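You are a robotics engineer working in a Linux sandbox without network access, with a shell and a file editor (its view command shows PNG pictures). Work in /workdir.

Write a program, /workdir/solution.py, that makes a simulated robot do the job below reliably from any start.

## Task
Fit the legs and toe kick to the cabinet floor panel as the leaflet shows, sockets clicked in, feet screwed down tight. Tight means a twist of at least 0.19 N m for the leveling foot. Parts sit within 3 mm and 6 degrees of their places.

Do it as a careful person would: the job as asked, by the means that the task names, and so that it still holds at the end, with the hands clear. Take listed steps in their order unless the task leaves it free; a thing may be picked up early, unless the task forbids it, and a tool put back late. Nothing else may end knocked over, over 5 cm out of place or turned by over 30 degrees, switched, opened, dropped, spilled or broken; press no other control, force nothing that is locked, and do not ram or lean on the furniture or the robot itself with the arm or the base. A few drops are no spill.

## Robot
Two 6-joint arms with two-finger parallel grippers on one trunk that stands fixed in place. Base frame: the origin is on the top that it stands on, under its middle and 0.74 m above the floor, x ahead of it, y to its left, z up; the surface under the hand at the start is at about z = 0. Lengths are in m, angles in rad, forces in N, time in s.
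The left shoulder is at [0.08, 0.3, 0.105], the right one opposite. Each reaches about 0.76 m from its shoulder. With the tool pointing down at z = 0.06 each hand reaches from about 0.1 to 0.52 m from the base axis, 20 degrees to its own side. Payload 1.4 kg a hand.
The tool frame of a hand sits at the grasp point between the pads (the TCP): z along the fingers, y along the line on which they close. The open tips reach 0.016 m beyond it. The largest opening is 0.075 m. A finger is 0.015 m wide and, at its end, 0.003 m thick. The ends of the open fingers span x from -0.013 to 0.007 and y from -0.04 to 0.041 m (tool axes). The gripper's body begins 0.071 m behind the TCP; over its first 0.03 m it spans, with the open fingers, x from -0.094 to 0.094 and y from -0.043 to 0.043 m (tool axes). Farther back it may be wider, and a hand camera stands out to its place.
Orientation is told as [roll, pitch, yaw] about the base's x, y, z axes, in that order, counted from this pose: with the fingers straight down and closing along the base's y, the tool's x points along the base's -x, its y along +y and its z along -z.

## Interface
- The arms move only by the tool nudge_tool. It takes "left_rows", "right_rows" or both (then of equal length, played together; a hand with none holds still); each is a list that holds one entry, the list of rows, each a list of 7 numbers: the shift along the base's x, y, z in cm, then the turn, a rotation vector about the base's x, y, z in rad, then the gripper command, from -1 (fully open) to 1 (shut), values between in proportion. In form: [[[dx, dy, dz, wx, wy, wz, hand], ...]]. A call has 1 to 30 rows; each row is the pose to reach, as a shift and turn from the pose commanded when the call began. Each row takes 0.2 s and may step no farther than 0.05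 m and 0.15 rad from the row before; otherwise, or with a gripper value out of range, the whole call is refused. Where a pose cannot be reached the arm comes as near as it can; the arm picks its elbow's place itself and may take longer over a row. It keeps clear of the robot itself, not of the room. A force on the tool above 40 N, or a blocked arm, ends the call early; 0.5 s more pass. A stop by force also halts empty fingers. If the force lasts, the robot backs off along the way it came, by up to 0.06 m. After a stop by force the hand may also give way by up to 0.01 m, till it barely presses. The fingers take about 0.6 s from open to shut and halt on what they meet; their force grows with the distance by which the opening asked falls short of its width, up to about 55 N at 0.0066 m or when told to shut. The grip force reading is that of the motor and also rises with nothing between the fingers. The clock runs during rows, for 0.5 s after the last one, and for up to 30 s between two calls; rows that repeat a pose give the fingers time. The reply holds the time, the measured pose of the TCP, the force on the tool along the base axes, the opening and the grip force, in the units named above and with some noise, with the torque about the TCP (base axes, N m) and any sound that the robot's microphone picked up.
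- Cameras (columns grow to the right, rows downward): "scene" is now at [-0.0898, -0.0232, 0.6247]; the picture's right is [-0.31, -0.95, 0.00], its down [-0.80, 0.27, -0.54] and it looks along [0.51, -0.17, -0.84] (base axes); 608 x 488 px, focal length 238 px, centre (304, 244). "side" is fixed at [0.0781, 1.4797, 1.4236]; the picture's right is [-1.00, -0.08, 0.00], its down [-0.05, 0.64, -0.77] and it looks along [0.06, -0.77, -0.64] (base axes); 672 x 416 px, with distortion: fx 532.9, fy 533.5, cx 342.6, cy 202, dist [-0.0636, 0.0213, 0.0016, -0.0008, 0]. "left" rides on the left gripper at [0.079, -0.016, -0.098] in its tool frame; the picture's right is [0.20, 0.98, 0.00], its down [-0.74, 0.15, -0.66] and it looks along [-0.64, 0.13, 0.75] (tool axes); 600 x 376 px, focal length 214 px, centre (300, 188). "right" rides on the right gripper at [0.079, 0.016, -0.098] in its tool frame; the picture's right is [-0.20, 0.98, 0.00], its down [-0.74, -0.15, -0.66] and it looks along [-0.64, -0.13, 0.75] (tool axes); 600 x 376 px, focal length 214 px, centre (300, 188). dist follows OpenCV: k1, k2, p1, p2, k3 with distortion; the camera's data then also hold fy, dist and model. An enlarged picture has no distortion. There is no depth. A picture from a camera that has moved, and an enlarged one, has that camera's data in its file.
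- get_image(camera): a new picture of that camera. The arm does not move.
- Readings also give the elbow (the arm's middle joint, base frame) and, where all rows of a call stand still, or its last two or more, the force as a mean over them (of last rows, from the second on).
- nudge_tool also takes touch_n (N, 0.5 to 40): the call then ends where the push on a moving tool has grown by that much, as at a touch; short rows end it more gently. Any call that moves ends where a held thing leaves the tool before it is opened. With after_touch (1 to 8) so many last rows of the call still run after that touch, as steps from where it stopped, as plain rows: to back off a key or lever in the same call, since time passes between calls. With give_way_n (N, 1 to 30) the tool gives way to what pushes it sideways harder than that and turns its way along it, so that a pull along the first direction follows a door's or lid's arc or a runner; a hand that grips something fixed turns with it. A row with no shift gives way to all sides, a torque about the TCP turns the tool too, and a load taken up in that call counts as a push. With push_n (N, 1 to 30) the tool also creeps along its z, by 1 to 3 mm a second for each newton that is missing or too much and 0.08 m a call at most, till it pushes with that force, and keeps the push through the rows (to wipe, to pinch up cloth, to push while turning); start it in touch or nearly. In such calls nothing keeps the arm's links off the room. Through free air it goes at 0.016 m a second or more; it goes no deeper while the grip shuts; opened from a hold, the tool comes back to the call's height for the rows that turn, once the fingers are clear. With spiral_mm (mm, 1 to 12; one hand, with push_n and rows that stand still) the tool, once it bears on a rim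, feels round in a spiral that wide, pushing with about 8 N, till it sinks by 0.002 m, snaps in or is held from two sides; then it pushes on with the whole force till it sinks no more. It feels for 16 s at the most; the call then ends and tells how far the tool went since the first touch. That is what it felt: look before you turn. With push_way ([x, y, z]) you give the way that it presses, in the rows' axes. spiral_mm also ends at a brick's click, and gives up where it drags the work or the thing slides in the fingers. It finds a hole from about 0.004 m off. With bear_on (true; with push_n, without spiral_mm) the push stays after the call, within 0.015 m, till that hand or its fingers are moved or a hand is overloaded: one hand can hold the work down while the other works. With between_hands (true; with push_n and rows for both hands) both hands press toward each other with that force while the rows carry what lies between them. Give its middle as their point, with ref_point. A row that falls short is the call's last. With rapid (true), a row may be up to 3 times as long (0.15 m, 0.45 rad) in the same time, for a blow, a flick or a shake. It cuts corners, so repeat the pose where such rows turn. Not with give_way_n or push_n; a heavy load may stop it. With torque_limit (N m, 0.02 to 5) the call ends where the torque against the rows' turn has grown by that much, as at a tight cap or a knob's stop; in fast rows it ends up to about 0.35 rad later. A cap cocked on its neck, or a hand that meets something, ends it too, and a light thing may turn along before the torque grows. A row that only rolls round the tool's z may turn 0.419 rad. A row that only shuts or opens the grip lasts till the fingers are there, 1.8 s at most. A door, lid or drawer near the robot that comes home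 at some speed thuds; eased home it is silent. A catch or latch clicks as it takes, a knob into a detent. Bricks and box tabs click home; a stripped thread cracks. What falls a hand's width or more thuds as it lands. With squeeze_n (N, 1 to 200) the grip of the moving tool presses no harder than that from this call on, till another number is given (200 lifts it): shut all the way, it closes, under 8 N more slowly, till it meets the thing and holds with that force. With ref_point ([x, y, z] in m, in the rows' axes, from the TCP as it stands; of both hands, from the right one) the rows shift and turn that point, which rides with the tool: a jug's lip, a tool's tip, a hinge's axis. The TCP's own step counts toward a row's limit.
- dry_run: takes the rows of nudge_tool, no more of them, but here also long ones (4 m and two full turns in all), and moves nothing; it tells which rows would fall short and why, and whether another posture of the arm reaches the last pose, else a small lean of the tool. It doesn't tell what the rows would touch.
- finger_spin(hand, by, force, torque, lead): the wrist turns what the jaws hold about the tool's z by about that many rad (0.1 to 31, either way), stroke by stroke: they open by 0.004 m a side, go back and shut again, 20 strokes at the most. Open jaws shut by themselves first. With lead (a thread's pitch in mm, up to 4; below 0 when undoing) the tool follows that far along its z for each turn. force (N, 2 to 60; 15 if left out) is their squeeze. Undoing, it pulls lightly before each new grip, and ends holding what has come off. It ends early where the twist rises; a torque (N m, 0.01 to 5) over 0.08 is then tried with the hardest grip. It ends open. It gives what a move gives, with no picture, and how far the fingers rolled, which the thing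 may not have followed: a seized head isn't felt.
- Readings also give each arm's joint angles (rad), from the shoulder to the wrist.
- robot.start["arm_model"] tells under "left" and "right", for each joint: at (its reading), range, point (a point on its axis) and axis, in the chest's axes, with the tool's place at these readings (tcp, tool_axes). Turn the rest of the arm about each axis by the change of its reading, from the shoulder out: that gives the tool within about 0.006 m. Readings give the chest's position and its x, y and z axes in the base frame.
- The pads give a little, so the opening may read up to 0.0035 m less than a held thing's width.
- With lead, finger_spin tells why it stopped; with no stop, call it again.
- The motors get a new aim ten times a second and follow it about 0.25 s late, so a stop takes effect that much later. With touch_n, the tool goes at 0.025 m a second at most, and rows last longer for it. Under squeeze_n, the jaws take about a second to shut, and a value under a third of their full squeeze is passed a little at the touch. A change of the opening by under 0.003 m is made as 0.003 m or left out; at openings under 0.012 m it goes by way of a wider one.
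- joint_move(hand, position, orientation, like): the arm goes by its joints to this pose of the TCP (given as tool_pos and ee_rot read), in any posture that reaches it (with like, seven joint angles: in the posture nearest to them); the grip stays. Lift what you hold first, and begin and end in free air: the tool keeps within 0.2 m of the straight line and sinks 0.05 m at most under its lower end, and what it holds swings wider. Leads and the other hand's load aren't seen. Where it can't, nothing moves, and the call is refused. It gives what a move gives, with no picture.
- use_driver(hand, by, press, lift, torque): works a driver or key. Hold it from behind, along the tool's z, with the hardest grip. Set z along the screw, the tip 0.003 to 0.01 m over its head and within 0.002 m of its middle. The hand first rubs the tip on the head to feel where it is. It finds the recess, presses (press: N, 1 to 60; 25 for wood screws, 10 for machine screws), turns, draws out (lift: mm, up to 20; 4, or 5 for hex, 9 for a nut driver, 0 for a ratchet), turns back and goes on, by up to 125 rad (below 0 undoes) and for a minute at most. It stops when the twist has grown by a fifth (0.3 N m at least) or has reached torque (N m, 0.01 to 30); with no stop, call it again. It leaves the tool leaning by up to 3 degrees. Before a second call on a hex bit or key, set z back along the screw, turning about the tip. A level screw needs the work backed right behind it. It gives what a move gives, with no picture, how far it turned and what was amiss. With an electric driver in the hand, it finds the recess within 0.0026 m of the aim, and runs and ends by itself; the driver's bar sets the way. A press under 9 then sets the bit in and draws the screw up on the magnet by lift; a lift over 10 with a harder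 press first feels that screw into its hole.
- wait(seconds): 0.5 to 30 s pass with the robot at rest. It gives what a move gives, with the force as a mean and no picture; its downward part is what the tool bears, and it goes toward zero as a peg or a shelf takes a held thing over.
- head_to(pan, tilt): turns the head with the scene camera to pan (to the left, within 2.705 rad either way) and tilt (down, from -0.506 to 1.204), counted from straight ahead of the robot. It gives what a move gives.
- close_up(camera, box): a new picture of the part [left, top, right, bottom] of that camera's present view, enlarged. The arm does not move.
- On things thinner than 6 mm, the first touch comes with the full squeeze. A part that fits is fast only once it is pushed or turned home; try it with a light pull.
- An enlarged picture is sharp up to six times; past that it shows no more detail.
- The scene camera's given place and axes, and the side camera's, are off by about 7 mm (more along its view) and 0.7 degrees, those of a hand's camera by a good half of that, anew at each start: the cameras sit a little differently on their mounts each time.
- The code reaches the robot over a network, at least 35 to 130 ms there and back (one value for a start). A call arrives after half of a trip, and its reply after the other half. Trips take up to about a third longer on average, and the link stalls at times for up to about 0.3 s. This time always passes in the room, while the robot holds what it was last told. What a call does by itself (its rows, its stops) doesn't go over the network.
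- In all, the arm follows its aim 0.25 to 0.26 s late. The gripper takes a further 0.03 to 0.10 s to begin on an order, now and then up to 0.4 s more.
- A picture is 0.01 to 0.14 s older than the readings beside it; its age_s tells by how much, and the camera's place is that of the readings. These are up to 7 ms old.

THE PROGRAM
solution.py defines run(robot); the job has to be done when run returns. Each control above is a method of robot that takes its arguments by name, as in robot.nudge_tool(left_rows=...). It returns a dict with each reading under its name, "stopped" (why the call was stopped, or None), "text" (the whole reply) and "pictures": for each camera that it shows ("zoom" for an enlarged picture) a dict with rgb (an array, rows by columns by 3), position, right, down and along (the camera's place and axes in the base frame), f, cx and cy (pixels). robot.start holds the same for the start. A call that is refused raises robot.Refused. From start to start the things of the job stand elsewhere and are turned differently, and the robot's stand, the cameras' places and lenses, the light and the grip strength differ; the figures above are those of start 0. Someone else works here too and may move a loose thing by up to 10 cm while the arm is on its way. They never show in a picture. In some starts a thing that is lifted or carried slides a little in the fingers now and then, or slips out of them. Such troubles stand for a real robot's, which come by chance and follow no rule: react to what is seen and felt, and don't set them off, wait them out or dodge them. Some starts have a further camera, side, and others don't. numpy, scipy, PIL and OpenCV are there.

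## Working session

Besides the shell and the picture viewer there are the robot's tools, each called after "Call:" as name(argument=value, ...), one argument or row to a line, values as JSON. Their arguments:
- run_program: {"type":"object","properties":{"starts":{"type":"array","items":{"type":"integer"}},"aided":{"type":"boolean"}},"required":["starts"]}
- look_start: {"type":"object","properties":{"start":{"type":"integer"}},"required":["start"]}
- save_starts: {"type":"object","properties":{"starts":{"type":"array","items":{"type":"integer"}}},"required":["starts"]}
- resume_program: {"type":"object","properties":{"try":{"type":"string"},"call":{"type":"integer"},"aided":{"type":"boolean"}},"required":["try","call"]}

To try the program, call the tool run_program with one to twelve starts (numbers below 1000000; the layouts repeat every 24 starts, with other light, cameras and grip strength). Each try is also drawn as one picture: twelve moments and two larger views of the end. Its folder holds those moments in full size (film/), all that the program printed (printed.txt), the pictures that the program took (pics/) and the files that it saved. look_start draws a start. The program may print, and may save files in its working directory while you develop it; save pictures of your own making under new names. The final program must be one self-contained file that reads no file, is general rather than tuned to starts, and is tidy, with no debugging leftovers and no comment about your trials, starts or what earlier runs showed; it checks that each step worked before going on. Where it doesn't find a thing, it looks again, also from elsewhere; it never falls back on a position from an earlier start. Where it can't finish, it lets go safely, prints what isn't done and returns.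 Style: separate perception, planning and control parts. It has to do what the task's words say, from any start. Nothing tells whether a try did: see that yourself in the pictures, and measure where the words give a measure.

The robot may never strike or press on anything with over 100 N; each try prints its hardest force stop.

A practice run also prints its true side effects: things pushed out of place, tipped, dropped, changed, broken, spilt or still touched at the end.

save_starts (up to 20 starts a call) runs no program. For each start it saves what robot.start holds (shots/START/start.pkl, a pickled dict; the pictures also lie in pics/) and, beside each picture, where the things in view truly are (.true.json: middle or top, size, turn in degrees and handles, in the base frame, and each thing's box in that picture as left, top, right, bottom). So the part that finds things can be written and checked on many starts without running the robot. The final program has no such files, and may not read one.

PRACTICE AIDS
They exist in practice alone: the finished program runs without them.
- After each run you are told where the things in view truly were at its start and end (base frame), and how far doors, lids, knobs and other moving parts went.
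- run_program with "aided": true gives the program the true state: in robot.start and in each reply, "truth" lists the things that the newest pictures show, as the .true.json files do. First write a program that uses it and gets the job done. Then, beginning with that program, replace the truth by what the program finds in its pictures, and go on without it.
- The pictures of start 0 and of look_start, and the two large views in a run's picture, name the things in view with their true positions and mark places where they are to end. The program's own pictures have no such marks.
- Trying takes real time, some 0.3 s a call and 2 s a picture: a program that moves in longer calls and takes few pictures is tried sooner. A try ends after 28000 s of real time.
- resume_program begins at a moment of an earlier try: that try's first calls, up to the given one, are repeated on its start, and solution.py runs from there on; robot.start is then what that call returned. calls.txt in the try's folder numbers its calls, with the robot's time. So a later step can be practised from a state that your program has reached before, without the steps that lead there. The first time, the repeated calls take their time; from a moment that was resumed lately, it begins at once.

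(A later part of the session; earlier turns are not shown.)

Call:
run_program(
  starts=[145,146,147,148,149,150,151,152,153,154,155,156],
)

```text
start 145: the program ran to its end; ended at 1518 s after 875 calls; force stops 0; side effects: none; picture: runs/058_start145/film.png
truly, at the start (base frame, m): leg post middle [0.21, -0.425, 0.057], turned -90.0 degrees; leg post middle [0.28, -0.425, 0.057], turned -90.0 degrees; leg post middle [0.35, -0.425, 0.057], turned -90.0 degrees; leg post middle [0.42, -0.425, 0.057], turned -90.0 degrees; kick board clip middle [0.399, 0.171, 0.015], turned -74.0 degrees; kick board clip middle [0.392, 0.279, 0.015], turned -89.0 degrees; toe kick board middle [0.365, 0.08, 0.042], turned 0.0 degrees; leg socket middle [0.149, 0.159, 0.019], turned -90.0 degrees; leveling foot middle [0.113, -0.508, 0.02], turned -76.0 degrees; leg socket middle [0.195, 0.249, 0.019], turned -96.0 degrees; leveling foot middle [0.109, -0.594, 0.02], turned -56.0 degrees; leg socket middle [0.285, 0.158, 0.019], turned -79.0 degrees; leveling foot middle [0.378, -0.549, 0.02], turned -77.0 degrees; leg socket middle [0.289, 0.273, 0.019], turned -31.0 degrees; leveling foot middle [0.264, -0.51, 0.02], turned -72.0 degrees; screw box middle [0.358, -0.891, 0.238], turned -86.0 degrees
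truly, at the end (base frame, m): leg post middle [0.225, -0.305, 0.075], turned -34.0 degrees; leg post middle [0.225, -0.035, 0.075], turned -34.0 degrees; leg post middle [0.355, -0.035, 0.075], turned -27.0 degrees; leg post middle [0.355, -0.305, 0.075], turned -88.0 degrees; kick board clip middle [0.37, -0.305, 0.038], turned -90.0 degrees; kick board clip middle [0.37, -0.034, 0.038], turned -90.0 degrees; toe kick board middle [0.4, -0.169, 0.062], turned 90.0 degrees; leg socket middle [0.355, -0.035, 0.027], turned -151.0 degrees; leveling foot middle [0.225, -0.305, 0.124], turned 51.0 degrees; leg socket middle [0.225, -0.305, 0.027], turned 89.0 degrees; leveling foot middle [0.225, -0.035, 0.124], turned 43.0 degrees; leg socket middle [0.355, -0.305, 0.027], turned 148.0 degrees; leveling foot middle [0.356, -0.305, 0.124], turned -84.0 degrees; leg socket middle [0.225, -0.035, 0.027], turned -31.0 degrees; leveling foot middle [0.355, -0.035, 0.124], turned 41.0 degrees; cabinet floor panel middle [0.3, -0.17, 0.009], turned -90.0 degrees
All parts are fitted and the feet are tight.

start 146: the program ran to its end; ended at 1549 s after 962 calls; force stops 0; side effects: none; picture: runs/058_start146/film.png
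truly, at the start (base frame, m): leg post middle [0.16, -0.475, 0.057], turned -90.0 degrees; leg post middle [0.23, -0.475, 0.057], turned -90.0 degrees; leg post middle [0.3, -0.475, 0.057], turned -90.0 degrees; leg post middle [0.37, -0.475, 0.057], turned -90.0 degrees; kick board clip middle [0.434, 0.118, 0.015], turned -74.0 degrees; kick board clip middle [0.231, 0.242, 0.015], turned -77.0 degrees; toe kick board middle [0.315, 0.03, 0.042], turned 0.0 degrees; leg socket middle [0.113, 0.096, 0.019], turned -97.0 degrees; leveling foot middle [0.045, -0.485, 0.02], turned -121.0 degrees; leg socket middle [0.022, 0.151, 0.019], turned -116.0 degrees; leveling foot middle [0.152, -0.672, 0.02], turned -84.0 degrees; leg socket middle [0.225, 0.104, 0.019], turned -74.0 degrees; leveling foot middle [0.363, -0.554, 0.02], turned -78.0 degrees; leg socket middle [0.134, 0.194, 0.019], turned -41.0 degrees; leveling foot middle [0.195, -0.59, 0.02], turned -73.0 degrees; cabinet base leaflet middle [0.557, -0.327, 0.133], turned -92.0 degrees
truly, at the end (base frame, m): leg post middle [0.175, -0.355, 0.075], turned -94.0 degrees; leg post middle [0.175, -0.085, 0.075], turned 27.0 degrees; leg post middle [0.306, -0.354, 0.075], turned -87.0 degrees; leg post middle [0.305, -0.084, 0.075], turned -26.0 degrees; kick board clip middle [0.32, -0.084, 0.038], turned -90.0 degrees; kick board clip middle [0.32, -0.354, 0.038], turned -90.0 degrees; toe kick board middle [0.351, -0.219, 0.062], turned 90.0 degrees; leg socket middle [0.306, -0.354, 0.027], turned 89.0 degrees; leveling foot middle [0.175, -0.085, 0.124], turned -22.0 degrees; leg socket middle [0.176, -0.355, 0.027], turned 89.0 degrees; leveling foot middle [0.175, -0.355, 0.124], turned 5.0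 degrees; leg socket middle [0.305, -0.084, 0.027], turned -90.0 degrees; leveling foot middle [0.306, -0.354, 0.124], turned 29.0 degrees; leg socket middle [0.175, -0.085, 0.027], turned -31.0 degrees; leveling foot middle [0.305, -0.084, 0.124], turned 37.0 degrees; cabinet floor panel middle [0.25, -0.22, 0.009], turned -90.0 degrees
All parts are fitted and the feet are tight.

start 147: the program ran to its end; ended at 1516 s after 884 calls; force stops 0; side effects: none; picture: runs/058_start147/film.png
truly, at the start (base frame, m): leg post middle [0.21, -0.425, 0.057], turned -90.0 degrees; leg post middle [0.28, -0.425, 0.057], turned -90.0 degrees; leg post middle [0.35, -0.425, 0.057], turned -90.0 degrees; leg post middle [0.42, -0.425, 0.057], turned -90.0 degrees; kick board clip middle [0.383, 0.155, 0.015], turned -98.0 degrees; kick board clip middle [0.486, 0.231, 0.015], turned -94.0 degrees; toe kick board middle [0.365, 0.08, 0.042], turned 0.0 degrees; leg socket middle [0.122, 0.125, 0.019], turned -91.0 degrees; leveling foot middle [0.106, -0.465, 0.02], turned -71.0 degrees; leg socket middle [0.135, 0.214, 0.019], turned -70.0 degrees; leveling foot middle [0.192, -0.537, 0.02], turned -100.0 degrees; leg socket middle [0.263, 0.159, 0.019], turned -62.0 degrees; leveling foot middle [0.298, -0.516, 0.02], turned -79.0 degrees; leg socket middle [0.291, 0.249, 0.019], turned -32.0 degrees; leveling foot middle [0.29, -0.605, 0.02], turned -83.0 degrees; screw box middle [0.358, -0.891, 0.238], turned -86.0 degrees
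truly, at the end (base frame, m): leg post middle [0.225, -0.305, 0.075], turned -32.0 degrees; leg post middle [0.224, -0.035, 0.075], turned -33.0 degrees; leg post middle [0.355, -0.305, 0.075], turned -86.0 degrees; leg post middle [0.354, -0.035, 0.075], turned -27.0 degrees; kick board clip middle [0.37, -0.305, 0.038], turned -90.0 degrees; kick board clip middle [0.369, -0.035, 0.038], turned -90.0 degrees; toe kick board middle [0.4, -0.17, 0.062], turned 90.0 degrees; leg socket middle [0.355, -0.305, 0.027], turned -150.0 degrees; leveling foot middle [0.225, -0.305, 0.124], turned -51.0 degrees; leg socket middle [0.225, -0.305, 0.027], turned -92.0 degrees; leveling foot middle [0.354, -0.035, 0.124], turned 46.0 degrees; leg socket middle [0.224, -0.035, 0.027], turned -150.0 degrees; leveling foot middle [0.355, -0.305, 0.124], turned -18.0 degrees; leg socket middle [0.354, -0.035, 0.027], turned -30.0 degrees; leveling foot middle [0.224, -0.035, 0.124], turned -21.0 degrees; cabinet floor panel middle [0.3, -0.17, 0.009], turned -90.0 degrees
All parts are fitted and the feet are tight.

start 148: the program ran to its end; ended at 1447 s after 847 calls; force stops 0; side effects: none; picture: runs/058_start148/film.png
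truly, at the start (base frame, m): leg post middle [0.21, -0.425, 0.057], turned -90.0 degrees; leg post middle [0.28, -0.425, 0.057], turned -90.0 degrees; leg post middle [0.35, -0.425, 0.057], turned -90.0 degrees; leg post middle [0.42, -0.425, 0.057], turned -90.0 degrees; kick board clip middle [0.416, 0.161, 0.015], turned -111.0 degrees; kick board clip middle [0.358, 0.249, 0.015], turned -103.0 degrees; toe kick board middle [0.365, 0.08, 0.042], turned 0.0 degrees; leg socket middle [0.102, 0.151, 0.019], turned -109.0 degrees; leveling foot middle [0.104, -0.498, 0.02], turned -105.0 degrees; leg socket middle [0.196, 0.205, 0.019], turned -66.0 degrees; leveling foot middle [0.182, -0.575, 0.02], turned -96.0 degrees; leg socket middle [0.292, 0.165, 0.019], turned -68.0 degrees; leveling foot middle [0.379, -0.508, 0.02], turned -69.0 degrees; leg socket middle [0.264, 0.291, 0.019], turned -72.0 degrees; leveling foot middle [0.294, -0.634, 0.02], turned -103.0 degrees; screw box middle [0.359, -0.89, 0.298], turned -88.0 degrees
truly, at the end (base frame, m): leg post middle [0.225, -0.305, 0.075], turned -31.0 degrees; leg post middle [0.225, -0.035, 0.075], turned 27.0 degrees; leg post middle [0.355, -0.304, 0.075], turned -33.0 degrees; leg post middle [0.355, -0.034, 0.075], turned -28.0 degrees; kick board clip middle [0.37, -0.304, 0.038], turned -90.0 degrees; kick board clip middle [0.369, -0.035, 0.038], turned -91.0 degrees; toe kick board middle [0.4, -0.169, 0.062], turned 90.0 degrees; leg socket middle [0.355, -0.304, 0.027], turned 89.0 degrees; leveling foot middle [0.225, -0.305, 0.124], turned 47.0 degrees; leg socket middle [0.225, -0.305, 0.027], turned 29.0 degrees; leveling foot middle [0.355, -0.034, 0.124], turned 24.0 degrees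; leg socket middle [0.224, -0.035, 0.027], turned -150.0 degrees; leveling foot middle [0.356, -0.304, 0.124], turned 2.0 degrees; leg socket middle [0.355, -0.034, 0.027], turned -92.0 degrees; leveling foot middle [0.225, -0.035, 0.124], turned -21.0 degrees; cabinet floor panel middle [0.3, -0.169, 0.009], turned -90.0 degrees
Setback: stopped in row 3 (right hand): the held thing left the tool; the commanded pose is now the
All parts are fitted and the feet are tight.

start 149: the program ran to its end; ended at 1736 s after 1086 calls; force stops 0; side effects: none; picture: runs/058_start149/film.png
truly, at the start (base frame, m): leg post middle [0.21, -0.425, 0.057], turned -90.0 degrees; leg post middle [0.28, -0.425, 0.057], turned -90.0 degrees; leg post middle [0.35, -0.425, 0.057], turned -90.0 degrees; leg post middle [0.42, -0.425, 0.057], turned -90.0 degrees; kick board clip middle [0.478, 0.166, 0.015], turned -56.0 degrees; kick board clip middle [0.413, 0.293, 0.015], turned -86.0 degrees; toe kick board middle [0.365, 0.08, 0.042], turned 0.0 degrees; leg socket middle [0.101, 0.083, 0.019], turned -59.0 degrees; leveling foot middle [0.103, -0.48, 0.02], turned -83.0 degrees; leg socket middle [0.192, 0.189, 0.019], turned -78.0 degrees; leveling foot middle [0.152, -0.577, 0.02], turned -52.0 degrees; leg socket middle [0.293, 0.154, 0.019], turned -87.0 degrees; leveling foot middle [0.31, -0.519, 0.02], turned -88.0 degrees; leg socket middle [0.29, 0.234, 0.019], turned -75.0 degrees; leveling foot middle [0.36, -0.615, 0.02], turned -52.0 degrees; screw box middle [0.359, -0.89, 0.298], turned -88.0 degrees
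truly, at the end (base frame, m): leg post middle [0.225, -0.305, 0.075], turned -94.0 degrees; leg post middle [0.225, -0.034, 0.075], turned 26.0 degrees; leg post middle [0.355, -0.305, 0.075], turned -87.0 degrees; leg post middle [0.355, -0.035, 0.075], turned -28.0 degrees; kick board clip middle [0.37, -0.305, 0.038], turned -90.0 degrees; kick board clip middle [0.37, -0.034, 0.038], turned -90.0 degrees; toe kick board middle [0.4, -0.168, 0.062], turned 90.0 degrees; leg socket middle [0.225, -0.305, 0.027], turned -91.0 degrees; leveling foot middle [0.225, -0.305, 0.124], turned 55.0 degrees; leg socket middle [0.355, -0.304, 0.027], turned 150.0 degrees; leveling foot middle [0.225, -0.034, 0.124], turned 5.0 degrees; leg socket middle [0.225, -0.035, 0.027], turned -91.0 degrees; leveling foot middle [0.355, -0.035, 0.124], turned 6.0 degrees; leg socket middle [0.355, -0.034, 0.027], turned -91.0 degrees; leveling foot middle [0.355, -0.305, 0.124], turned -50.0 degrees; cabinet floor panel middle [0.3, -0.169, 0.009], turned -90.0 degrees
Setback: the leveling foot can't be found
Setback: the leg socket is not where it was
Setback: the toe kick board doesn't sit in its place
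Setback: the toe kick board doesn't sit in its place
Setback: the toe kick board doesn't sit in its place
All parts are fitted and the feet are tight.

start 150: the program ran to its end; ended at 1392 s after 817 calls; force stops 0; side effects: none; picture: runs/058_start150/film.png
truly, at the start (base frame, m): leg post middle [0.21, -0.425, 0.057], turned -90.0 degrees; leg post middle [0.28, -0.425, 0.057], turned -90.0 degrees; leg post middle [0.35, -0.425, 0.057], turned -90.0 degrees; leg post middle [0.42, -0.425, 0.057], turned -90.0 degrees; kick board clip middle [0.402, 0.17, 0.015], turned -79.0 degrees; kick board clip middle [0.522, 0.169, 0.015], turned -97.0 degrees; toe kick board middle [0.365, 0.08, 0.042], turned 0.0 degrees; leg socket middle [0.119, 0.058, 0.019], turned -67.0 degrees; leveling foot middle [0.131, -0.515, 0.02], turned -74.0 degrees; leg socket middle [0.208, 0.187, 0.019], turned -92.0 degrees; leveling foot middle [0.21, -0.545, 0.02], turned -84.0 degrees; leg socket middle [0.292, 0.165, 0.019], turned -68.0 degrees; leveling foot middle [0.382, -0.514, 0.02], turned -79.0 degrees; leg socket middle [0.206, 0.288, 0.019], turned -91.0 degrees; leveling foot middle [0.392, -0.628, 0.02], turned -45.0 degrees; screw box middle [0.358, -0.891, 0.238], turned -86.0 degrees
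truly, at the end (base frame, m): leg post middle [0.225, -0.305, 0.075], turned 28.0 degrees; leg post middle [0.355, -0.035, 0.075], turned -27.0 degrees; leg post middle [0.355, -0.305, 0.075], turned -87.0 degrees; kick board clip middle [0.37, -0.035, 0.038], turned -90.0 degrees; kick board clip middle [0.37, -0.305, 0.038], turned -90.0 degrees; toe kick board middle [0.4, -0.17, 0.062], turned 90.0 degrees; leg socket middle [0.355, -0.305, 0.027], turned 149.0 degrees; leveling foot middle [0.225, -0.305, 0.124], turned 44.0 degrees; leg socket middle [0.225, -0.305, 0.027], turned -91.0 degrees; leveling foot middle [0.356, -0.035, 0.124], turned 25.0 degrees; leveling foot middle [0.356, -0.305, 0.124], turned -11.0 degrees; leg socket middle [0.355, -0.035, 0.027], turned -91.0 degrees; leveling foot middle [0.225, -0.035, 0.124], turned 46.0 degrees; cabinet floor panel middle [0.3, -0.17, 0.009], turned -90.0 degrees
All parts are fitted and the feet are tight.

start 151: the program ran to its end; ended at 1521 s after 899 calls; force stops 0; side effects: none; picture: runs/058_start151/film.png
truly, at the start (base frame, m): leg post middle [0.21, -0.425, 0.057], turned -90.0 degrees; leg post middle [0.28, -0.425, 0.057], turned -90.0 degrees; leg post middle [0.35, -0.425, 0.057], turned -90.0 degrees; leg post middle [0.42, -0.425, 0.057], turned -90.0 degrees; kick board clip middle [0.417, 0.158, 0.015], turned -105.0 degrees; kick board clip middle [0.392, 0.277, 0.015], turned -66.0 degrees; toe kick board middle [0.365, 0.08, 0.042], turned 0.0 degrees; leg socket middle [0.142, 0.145, 0.019], turned -81.0 degrees; leveling foot middle [0.084, -0.439, 0.02], turned -98.0 degrees; leg socket middle [0.146, 0.232, 0.019], turned -89.0 degrees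; leveling foot middle [0.158, -0.538, 0.02], turned -62.0 degrees; leg socket middle [0.271, 0.161, 0.019], turned -96.0 degrees; leveling foot middle [0.334, -0.511, 0.02], turned -86.0 degrees; leg socket middle [0.24, 0.274, 0.019], turned -34.0 degrees; leveling foot middle [0.254, -0.642, 0.02], turned -35.0 degrees; screw box middle [0.358, -0.891, 0.238], turned -86.0 degrees
truly, at the end (base frame, m): leg post middle [0.225, -0.305, 0.075], turned -37.0 degrees; leg post middle [0.225, -0.035, 0.075], turned -36.0 degrees; leg post middle [0.355, -0.305, 0.075], turned -88.0 degrees; leg post middle [0.355, -0.035, 0.075], turned -29.0 degrees; kick board clip middle [0.37, -0.305, 0.038], turned -90.0 degrees; kick board clip middle [0.37, -0.035, 0.038], turned -90.0 degrees; toe kick board middle [0.4, -0.17, 0.062], turned 90.0 degrees; leg socket middle [0.355, -0.035, 0.027], turned -153.0 degrees; leveling foot middle [0.225, -0.305, 0.124], turned -124.0 degrees; leg socket middle [0.225, -0.305, 0.027], turned -93.0 degrees; leveling foot middle [0.355, -0.035, 0.124], turned 100.0 degrees; leg socket middle [0.355, -0.305, 0.027], turned 149.0 degrees; leveling foot middle [0.355, -0.305, 0.124], turned -16.0 degrees; leg socket middle [0.225, -0.035, 0.027], turned -33.0 degrees; leveling foot middle [0.225, -0.036, 0.124], turned 31.0 degrees; cabinet floor panel middle [0.3, -0.17, 0.009], turned -90.0 degrees
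Setback: the leaflet can't be found
All parts are fitted and the feet are tight.

start 152: the program ran to its end; ended at 1408 s after 874 calls; force stops 0; side effects: none; picture: runs/058_start152/film.png
truly, at the start (base frame, m): leg post middle [0.21, -0.425, 0.057], turned -90.0 degrees; leg post middle [0.28, -0.425, 0.057], turned -90.0 degrees; leg post middle [0.35, -0.425, 0.057], turned -90.0 degrees; leg post middle [0.42, -0.425, 0.057], turned -90.0 degrees; kick board clip middle [0.477, 0.172, 0.015], turned -71.0 degrees; kick board clip middle [0.414, 0.269, 0.015], turned -85.0 degrees; toe kick board middle [0.365, 0.08, 0.042], turned 0.0 degrees; leg socket middle [0.096, 0.077, 0.019], turned -124.0 degrees; leveling foot middle [0.098, -0.506, 0.02], turned -97.0 degrees; leg socket middle [0.177, 0.17, 0.019], turned -74.0 degrees; leveling foot middle [0.125, -0.611, 0.02], turned -70.0 degrees; leg socket middle [0.292, 0.165, 0.019], turned -68.0 degrees; leveling foot middle [0.335, -0.507, 0.02], turned -70.0 degrees; leg socket middle [0.191, 0.287, 0.019], turned -68.0 degrees; leveling foot middle [0.392, -0.634, 0.02], turned -50.0 degrees; screw box middle [0.359, -0.89, 0.298], turned -88.0 degrees
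truly, at the end (base frame, m): leg post middle [0.225, -0.306, 0.075], turned -98.0 degrees; leg post middle [0.225, -0.036, 0.075], turned 30.0 degrees; leg post middle [0.355, -0.035, 0.075], turned -26.0 degrees; leg post middle [0.356, -0.305, 0.075], turned -26.0 degrees; kick board clip middle [0.37, -0.306, 0.038], turned -90.0 degrees; kick board clip middle [0.37, -0.035, 0.038], turned -90.0 degrees; toe kick board middle [0.4, -0.17, 0.062], turned 90.0 degrees; leg socket middle [0.356, -0.305, 0.027], turned -30.0 degrees; leveling foot middle [0.224, -0.307, 0.125], turned 36.0 degrees; leg socket middle [0.225, -0.036, 0.027], turned -90.0 degrees; leveling foot middle [0.225, -0.036, 0.124], turned -9.0 degrees; leg socket middle [0.355, -0.035, 0.027], turned -150.0 degrees; leveling foot middle [0.355, -0.035, 0.124], turned 44.0 degrees; leg socket middle [0.225, -0.306, 0.027], turned 26.0 degrees; leveling foot middle [0.356, -0.305, 0.124], turned -35.0 degrees; cabinet floor panel middle [0.3, -0.171, 0.009], turned -90.0 degrees
Setback: the kick board clip is not where it was
All parts are fitted and the feet are tight.

start 153: the program ran to its end; ended at 1545 s after 999 calls; force stops 0; side effects: none; picture: runs/058_start153/film.png
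truly, at the start (base frame, m): leg post middle [0.16, -0.475, 0.057], turned -90.0 degrees; leg post middle [0.23, -0.475, 0.057], turned -90.0 degrees; leg post middle [0.3, -0.475, 0.057], turned -90.0 degrees; leg post middle [0.37, -0.475, 0.057], turned -90.0 degrees; kick board clip middle [0.473, 0.103, 0.015], turned -97.0 degrees; kick board clip middle [0.371, 0.113, 0.015], turned -117.0 degrees; toe kick board middle [0.315, 0.03, 0.042], turned 0.0 degrees; leg socket middle [0.149, 0.117, 0.019], turned -98.0 degrees; leveling foot middle [0.093, -0.539, 0.02], turned -75.0 degrees; leg socket middle [0.157, 0.215, 0.019], turned -96.0 degrees; leveling foot middle [0.076, -0.668, 0.02], turned -103.0 degrees; leg socket middle [0.237, 0.104, 0.019], turned -71.0 degrees; leveling foot middle [0.266, -0.563, 0.02], turned -69.0 degrees; leg socket middle [0.242, 0.202, 0.019], turned -57.0 degrees; leveling foot middle [0.177, -0.64, 0.02], turned -53.0 degrees; cabinet base leaflet middle [0.537, -0.306, 0.133], turned -84.0 degrees
truly, at the end (base frame, m): leg post middle [0.175, -0.355, 0.075], turned -29.0 degrees; leg post middle [0.305, -0.085, 0.075], turned -28.0 degrees; leg post middle [0.175, -0.085, 0.075], turned 29.0 degrees; leg post middle [0.305, -0.355, 0.075], turned -87.0 degrees; kick board clip middle [0.32, -0.355, 0.038], turned -90.0 degrees; kick board clip middle [0.32, -0.085, 0.038], turned -90.0 degrees; toe kick board middle [0.35, -0.221, 0.062], turned 90.0 degrees; leg socket middle [0.305, -0.355, 0.027], turned -151.0 degrees; leveling foot middle [0.175, -0.085, 0.124], turned -15.0 degrees; leg socket middle [0.175, -0.355, 0.027], turned -31.0 degrees; leveling foot middle [0.175, -0.355, 0.124], turned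 -51.0 degrees; leg socket middle [0.175, -0.085, 0.027], turned -90.0 degrees; leveling foot middle [0.305, -0.085, 0.124], turned 77.0 degrees; leg socket middle [0.305, -0.085, 0.027], turned -30.0 degrees; leveling foot middle [0.305, -0.355, 0.124], turned -58.0 degrees; cabinet floor panel middle [0.25, -0.22, 0.009], turned -90.0 degrees
truly, parts that move: jack crank turns from 0 (shut) to 2520 (open) degrees: 0 at the start, 0 to 0 on the way, 0 at the end
Setback: the kick board clip is not where it was
Setback: the toe kick board doesn't sit in its place
Setback: the toe kick board doesn't sit in its place
All parts are fitted and the feet are tight.

start 154: the program ran to its end; ended at 1432 s after 857 calls; force stops 0; side effects: none; picture: runs/058_start154/film.png
truly, at the start (base frame, m): leg post middle [0.21, -0.425, 0.057], turned -90.0 degrees; leg post middle [0.28, -0.425, 0.057], turned -90.0 degrees; leg post middle [0.35, -0.425, 0.057], turned -90.0 degrees; leg post middle [0.42, -0.425, 0.057], turned -90.0 degrees; kick board clip middle [0.376, 0.167, 0.015], turned -72.0 degrees; kick board clip middle [0.431, 0.29, 0.015], turned -126.0 degrees; toe kick board middle [0.352, 0.081, 0.042], turned 0.0 degrees; leg socket middle [0.099, 0.122, 0.019], turned -60.0 degrees; leveling foot middle [0.132, -0.45, 0.02], turned -68.0 degrees; leg socket middle [0.183, 0.211, 0.019], turned -87.0 degrees; leveling foot middle [0.169, -0.639, 0.02], turned -65.0 degrees; leg socket middle [0.276, 0.161, 0.019], turned -78.0 degrees; leveling foot middle [0.339, -0.512, 0.02], turned -87.0 degrees; leg socket middle [0.292, 0.255, 0.019], turned -39.0 degrees; leveling foot middle [0.367, -0.596, 0.02], turned -44.0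 degrees
truly, at the end (base frame, m): leg post middle [0.224, -0.305, 0.075], turned -35.0 degrees; leg post middle [0.224, -0.035, 0.075], turned 26.0 degrees; leg post middle [0.354, -0.305, 0.075], turned -88.0 degrees; leg post middle [0.354, -0.035, 0.075], turned -26.0 degrees; kick board clip middle [0.369, -0.305, 0.038], turned -90.0 degrees; kick board clip middle [0.369, -0.034, 0.038], turned -90.0 degrees; toe kick board middle [0.399, -0.169, 0.062], turned 90.0 degrees; leg socket middle [0.354, -0.305, 0.027], turned -32.0 degrees; leveling foot middle [0.224, -0.035, 0.124], turned 9.0 degrees; leg socket middle [0.224, -0.305, 0.027], turned 29.0 degrees; leveling foot middle [0.225, -0.305, 0.124], turned -59.0 degrees; leg socket middle [0.224, -0.035, 0.027], turned -92.0 degrees; leveling foot middle [0.354, -0.035, 0.124], turned 18.0 degrees; leg socket middle [0.354, -0.035, 0.027], turned -90.0 degrees; leveling foot middle [0.355, -0.305, 0.124], turned -61.0 degrees; cabinet floor panel middle [0.299, -0.17, 0.009], turned -90.0 degrees
Setback: the leveling foot is not where it was
All parts are fitted and the feet are tight.

start 155: the program ran to its end; ended at 1386 s after 843 calls; force stops 0; side effects: none; picture: runs/058_start155/film.png
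truly, at the start (base frame, m): leg post middle [0.21, -0.225, 0.057], turned -90.0 degrees; leg post middle [0.28, -0.225, 0.057], turned -90.0 degrees; leg post middle [0.35, -0.225, 0.057], turned -90.0 degrees; leg post middle [0.42, -0.225, 0.057], turned -90.0 degrees; kick board clip middle [0.356, 0.35, 0.015], turned -95.0 degrees; kick board clip middle [0.39, 0.475, 0.015], turned -87.0 degrees; toe kick board middle [0.365, 0.28, 0.042], turned 0.0 degrees; leg socket middle [0.183, 0.339, 0.019], turned -100.0 degrees; leveling foot middle [0.13, -0.222, 0.02], turned -91.0 degrees; leg socket middle [0.196, 0.488, 0.019], turned -44.0 degrees; leveling foot middle [0.206, -0.321, 0.02], turned -100.0 degrees; leg socket middle [0.27, 0.369, 0.019], turned -83.0 degrees; leveling foot middle [0.412, -0.33, 0.02], turned -113.0 degrees; leg socket middle [0.294, 0.469, 0.019], turned -59.0 degrees; cabinet floor panel middle [0.3, 0.03, 0.009], turned -90.0 degrees; cabinet base leaflet middle [0.595, -0.024, 0.133], turned -92.0 degrees
truly, at the end (base frame, m): leg post middle [0.355, 0.164, 0.075], turned -30.0 degrees; leg post middle [0.225, -0.105, 0.075], turned -30.0 degrees; leg post middle [0.355, -0.106, 0.075], turned -89.0 degrees; leg post middle [0.225, 0.164, 0.075], turned 20.0 degrees; kick board clip middle [0.369, -0.106, 0.038], turned -90.0 degrees; kick board clip middle [0.37, 0.165, 0.038], turned -90.0 degrees; toe kick board middle [0.4, 0.03, 0.062], turned -90.0 degrees; leg socket middle [0.224, -0.105, 0.027], turned -150.0 degrees; leveling foot middle [0.224, -0.105, 0.124], turned 91.0 degrees; leg socket middle [0.355, 0.165, 0.027], turned -90.0 degrees; leveling foot middle [0.225, 0.164, 0.124], turned 19.0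 degrees; leg socket middle [0.225, 0.165, 0.027], turned -97.0 degrees; leveling foot middle [0.356, 0.164, 0.124], turned -30.0 degrees; leg socket middle [0.354, -0.105, 0.027], turned 149.0 degrees; leveling foot middle [0.355, -0.106, 0.124], turned -41.0 degrees; screw box middle [0.358, -0.691, 0.238], turned -86.0 degrees
Setback: the arm would meet the robot's body
Setback: the arm would meet the robot's body
All parts are fitted and the feet are tight.

start 156: the simulator could not run this start; take another
```

```bash
cd /workdir && ls && cat build.sh && wc -l src/*.py && ls runs | tail -20
```

```text
build.sh
dev
mont.py
pics
runs
shots
show.sh
solution.py
src
src_bak_0
src_bak_1
src_bak_2
src_bak_3
src_bak_4
src_bak_5
src_bak_6
src_bak_7
start0
tab.py
#!/bin/bash
# ./build.sh [final]
cd /workdir
if [ "$1" = final ]; then cat src/*.py | grep -v '#DEV' > solution.py; else cat src/*.py dev/hooks.py $1 > solution.py; fi
python -c "import ast;ast.parse(open('solution.py').read())" && wc -l solution.py
   225 src/10_geometry.py
   171 src/20_parts.py
    79 src/30_kinematics.py
   274 src/40_vision.py
   207 src/50_filter.py
   355 src/55_scene.py
   188 src/60_planning.py
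   224 src/65_grips.py
   169 src/70_control.py
   183 src/75_joints.py
   450 src/80_job.py
  2525 total
053_start139
053_start140
053_start141
053_start142
053_start144
054_start141
055_start141
056_start137
057_start141
058_start145
058_start146
058_start147
058_start148
058_start149
058_start150
058_start151
058_start152
058_start153
058_start154
058_start155
```

```bash
cd /workdir && for s in 149 153; do echo == $s; grep -E "lined|FITTED toe|aside|SETBACK|pushed.*toe|toe" runs/058_start$s/out.txt | cut -c1-220 | head -50; done
```

```text
== 149
[3 5s] missing ['toe kick board', 'leaflet', 'leg socket', 'leg socket', 'leg socket', 'leg socket', 'kick board clip', 'kick board clip', 'leg post', 'leg post', 'leg post', 'leg post', 'leveling foot', 'leveling foot',
[22 42s]     try toe kick board q 0.77 n 260 s 1.2 d 0.43 [359  77   4] None 
[22 42s]     try toe kick board q 0.77 n 260 s 1.2 d 0.43 [359  77   4] None 
[22 42s]     try toe kick board q 0.77 n 260 s 1.3 d 0.43 [359  77   4] None 
[22 43s]     try toe kick board q 0.77 n 260 s 1.7 d 0.43 [359  77   4] None 
[22 43s]     FOUND toe kick board q 0.77 n 260 s 1.7 d 0.43 [359  79   4] True 
[52 153s] SETBACK the leveling foot can't be found 
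[97 250s] SETBACK the leg socket is not where it was 
[419 862s] CARRY right toe kick board [0.36 0.08 0.  ] [ 0.39 -0.17  0.03] True 3.470533558725811 [-15.69 -15.69 -89.  ]
[422 867s]     track toe kick board q 0.69 n 260 s 9.1 d 0.34 [358  77   5] True 
[423 868s]     track toe kick board q 0.74 n 107 s 5.7 d 0.34 [358  77   5] True 
[425 870s]     track toe kick board q 0.86 n 260 s 10.7 d 0.28 [358  79   5] True 
[426 871s]     track toe kick board q 0.77 n 67 s 2.5 d 0.28 [358  78   5] True 
[429 878s]     track toe kick board q 0.68 n 160 s 1.8 d 0.21 [358  77   5] True 
[430 879s]     track toe kick board q 0.63 n 160 s 0.7 d 0.21 [358  78   5] True 
[432 881s]     track toe kick board q 0.73 n 153 s 5.0 d 0.18 [358  77   5] True 
[443 967s]     track toe kick board q 0.77 n 235 s 0.3 d 0.37 [ 386 -175   67] True 
[444 968s]     track toe kick board q 0.79 n 103 s 0.7 d 0.37 [ 386 -176   67] True 
[444 968s]    aside True [14.2  -0.3  55.66] [-2.03 -2.04  0.36]
[445 969s]     track toe kick board q 0.60 n 78 s 3.4 d 0.17 [ 386 -177   66] True 
[446 970s]     track toe kick board q 0.60 n 78 s 0.9 d 0.17 [ 386 -177   66] True 
[449 978s]     track toe kick board q 0.77 n 235 s 2.0 d 0.37 [ 389 -173   58] True 
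[450 979s]     track toe kick board q 0.83 n 104 s 0.4 d 0.37 [ 389 -173   58] True 
[450 979s]    aside True [13.88 -0.02 56.82] [-2.04 -2.04  0.36]
[451 980s]     track toe kick board q 0.66 n 78 s 1.0 d 0.17 [ 389 -175   59] True 
[452 981s]     track toe kick board q 0.66 n 78 s 0.5 d 0.17 [ 389 -174   59] True 
[458 998s]     track toe kick board q 0.83 n 183 s 0.2 d 0.39 [ 389 -173   24] True 
[459 1000s]     track toe kick board q 0.81 n 91 s 0.4 d 0.39 [ 389 -173   24] True 
[459 1000s]    aside True [13.52 -0.07 56.81] [-2.04 -2.04  0.36]
[460 1001s]     track toe kick board q 0.84 n 77 s 2.5 d 0.17 [ 389 -175   24] True 
[461 1003s]     track toe kick board q 0.84 n 77 s 1.0 d 0.17 [ 389 -175   24] True 
[461 1003s]    lined up [-1.37 -2.58 -2.27  1.54  8.3  -3.78] None
[464 1011s]     track toe kick board q 0.85 n 185 s 0.3 d 0.39 [ 390 -173   26] True 
[465 1013s]     track toe kick board q 0.83 n 92 s 1.7 d 0.39 [ 390 -173   25] True 
[465 1013s]    aside True [14.25 -0.02 56.44] [-2.03 -2.04  0.36]
[466 1014s]     track toe kick board q 0.86 n 79 s 1.2 d 0.17 [ 390 -175   25] True 
[467 1015s]     track toe kick board q 0.86 n 78 s 0.4 d 0.17 [ 390 -175   25] True 
[467 1015s]    lined up [-0.11 -2.5  -0.68 -1.59  3.29 -2.01] None
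[470 1026s]     track toe kick board q 0.85 n 187 s 0.4 d 0.39 [ 390 -171   26] True 
[471 1027s]     track toe kick board q 0.82 n 93 s 0.6 d 0.39 [ 390 -171   26] True 
[471 1027s]    aside True [13.49  0.02 56.83] [-2.04 -2.04  0.36]
[472 1028s]     track toe kick board q 0.85 n 77 s 1.8 d 0.17 [ 390 -173   26] True 
[473 1029s]     track toe kick board q 0.83 n 77 s 0.5 d 0.17 [ 390 -173   26] True 
[473 1029s]    lined up [-0.38 -0.43  0.47  0.16  0.09  1.17] None
[478 1039s]     track toe kick board q 0.82 n 232 s 1.4 d 0.28 [ 390 -173   25] True 
[479 1040s]     track toe kick board q 0.82 n 81 s 5.4 d 0.28 [ 390 -172   24] True 
[483 1045s]     track toe kick board q 0.77 n 260 s 1.5 d 0.43 [ 390 -172   25] True 
[484 1046s]    MOVED toe kick board 0.73 [-1.87  1.41 -0.66  7.69 -0.99  7.26]
[484 1046s]     track toe kick board q 0.77 n 151 s 0.6 d 0.43 [ 388 -171   24] True 
[484 1046s] FITTED toe kick board [-1.7   1.87 -1.66  7.51 52.44  4.66]
== 153
[3 5s] missing ['toe kick board', 'leaflet', 'leg socket', 'leg socket', 'leg socket', 'leg socket', 'kick board clip', 'kick board clip', 'leg post', 'leg post', 'leg post', 'leg post', 'leveling foot', 'leveling foot',
[24 49s]     try toe kick board q 0.72 n 260 s 1.6 d 0.37 [388  34   4] None 
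[24 49s]     try toe kick board q 0.71 n 260 s 1.4 d 0.37 [382  34   4] None 
[24 50s]     try toe kick board q 0.72 n 260 s 1.5 d 0.37 [388  34   4] None 
[24 50s]     try toe kick board q 0.62 n 260 s 0.1 d 0.66 [242 646   5] None 
[24 51s]     try toe kick board q 0.55 n 260 s 2.3 d 0.68 [275 654   2] None 
[24 51s]     try toe kick board q 0.71 n 260 s 1.5 d 0.37 [381  34   4] None 
[24 58s] missing ['toe kick board', 'leaflet', 'leg post', 'leg post', 'leg post', 'leg post', 'leveling foot', 'leveling foot', 'leveling foot', 'leveling foot']
[26 66s]     try toe kick board q 0.78 n 260 s 9.1 d 0.36 [313  33   6] None 
[26 66s]     try toe kick board q 0.78 n 260 s 9.0 d 0.36 [313  33   5] None 
[26 67s]     try toe kick board q 0.78 n 260 s 9.6 d 0.36 [313  33   6] None 
[26 67s]     try toe kick board q 0.39 n 260 s 10.0 d 0.57 [691 -54   5] None 
[26 68s]     try toe kick board q 0.78 n 260 s 10.6 d 0.36 [313  33   5] None 
[26 68s]     try toe kick board q 0.37 n 260 s 1.4 d 0.75 [ 678 -340    4] None 
[26 68s]     FOUND toe kick board q 0.78 n 260 s 9.6 d 0.36 [313  33   5] True 
[217 510s] SETBACK the kick board clip is not where it was 
[377 786s] CARRY right toe kick board [0.31 0.03 0.  ] [ 0.35 -0.22  0.03] True 2.6690907234579795 [-15.69 -15.69 -89.  ]
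[380 791s]     track toe kick board q 0.81 n 260 s 1.7 d 0.36 [314  32   4] True 
[381 791s]     track toe kick board q 0.82 n 122 s 5.9 d 0.36 [313  32   5] True 
[384 795s]     track toe kick board q 0.89 n 240 s 4.1 d 0.36 [314  32   4] True 
[385 795s]     track toe kick board q 0.88 n 104 s 1.0 d 0.36 [314  32   4] True 
[388 800s]     track toe kick board q 0.80 n 195 s 8.1 d 0.20 [314  31   4] True 
[389 801s]     track toe kick board q 0.79 n 195 s 3.4 d 0.20 [314  32   5] True 
[391 803s]     track toe kick board q 0.74 n 197 s 1.2 d 0.18 [314  32   5] True 
[401 827s]     track toe kick board q 0.85 n 124 s 0.3 d 0.41 [ 344 -222   63] True 
[402 828s]     track toe kick board q 0.85 n 112 s 2.4 d 0.41 [ 345 -223   62] True 
[402 828s]    aside True [14.83 -0.31 58.33] [-2.04 -2.03  0.36]
[403 829s]     track toe kick board q 0.83 n 65 s 6.6 d 0.17 [ 345 -223   61] True 
[404 830s]     track toe kick board q 0.87 n 64 s 0.5 d 0.17 [ 345 -223   61] True 
[408 842s]     track toe kick board q 0.84 n 128 s 0.2 d 0.41 [ 347 -219   56] True 
[409 842s]     track toe kick board q 0.89 n 115 s 4.0 d 0.41 [ 348 -220   55] True 
[409 842s]    aside True [14.63  0.23 59.04] [-2.04 -2.03  0.36]
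[410 843s]     track toe kick board q 0.79 n 64 s 1.6 d 0.17 [ 349 -220   55] True 
[411 844s]     track toe kick board q 0.79 n 65 s 0.7 d 0.17 [ 349 -220   55] True 
[417 865s]     track toe kick board q 0.83 n 119 s 0.3 d 0.43 [ 346 -219   24] True 
[418 866s]     track toe kick board q 0.88 n 110 s 1.2 d 0.43 [ 347 -220   24] True 
[418 866s]    aside True [14.02  0.34 59.36] [-2.04 -2.03  0.36]
[419 868s]     track toe kick board q 0.87 n 64 s 1.2 d 0.17 [ 348 -220   24] True 
[420 870s]     track toe kick board q 0.85 n 65 s 0.5 d 0.17 [ 348 -220   24] True 
[420 870s]    lined up [ 0.31 -0.91 -1.61  1.26  5.74  1.35] None
[423 881s]     track toe kick board q 0.79 n 119 s 0.1 d 0.43 [ 347 -220   27] True 
[424 882s]     track toe kick board q 0.86 n 110 s 1.1 d 0.43 [ 348 -220   27] True 
[424 883s]    aside True [14.04  0.38 59.43] [-2.04 -2.03  0.36]
[425 884s]     track toe kick board q 0.85 n 64 s 0.8 d 0.17 [ 349 -220   27] True 
[426 886s]     track toe kick board q 0.87 n 66 s 0.3 d 0.17 [ 349 -220   27] True 
[426 886s]    lined up [ 1.38 -1.58  1.13 -1.   -1.2  -0.66] None
[429 898s]     track toe kick board q 0.79 n 119 s 0.2 d 0.43 [ 347 -220   26] True 
[430 899s]     track toe kick board q 0.84 n 109 s 0.7 d 0.43 [ 348 -221   26] True 
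[430 899s]    aside True [14.91  0.41 59.22] [-2.03 -2.03  0.37]
[431 900s]     track toe kick board q 0.86 n 64 s 1.0 d 0.17 [ 349 -221   26] True 
```

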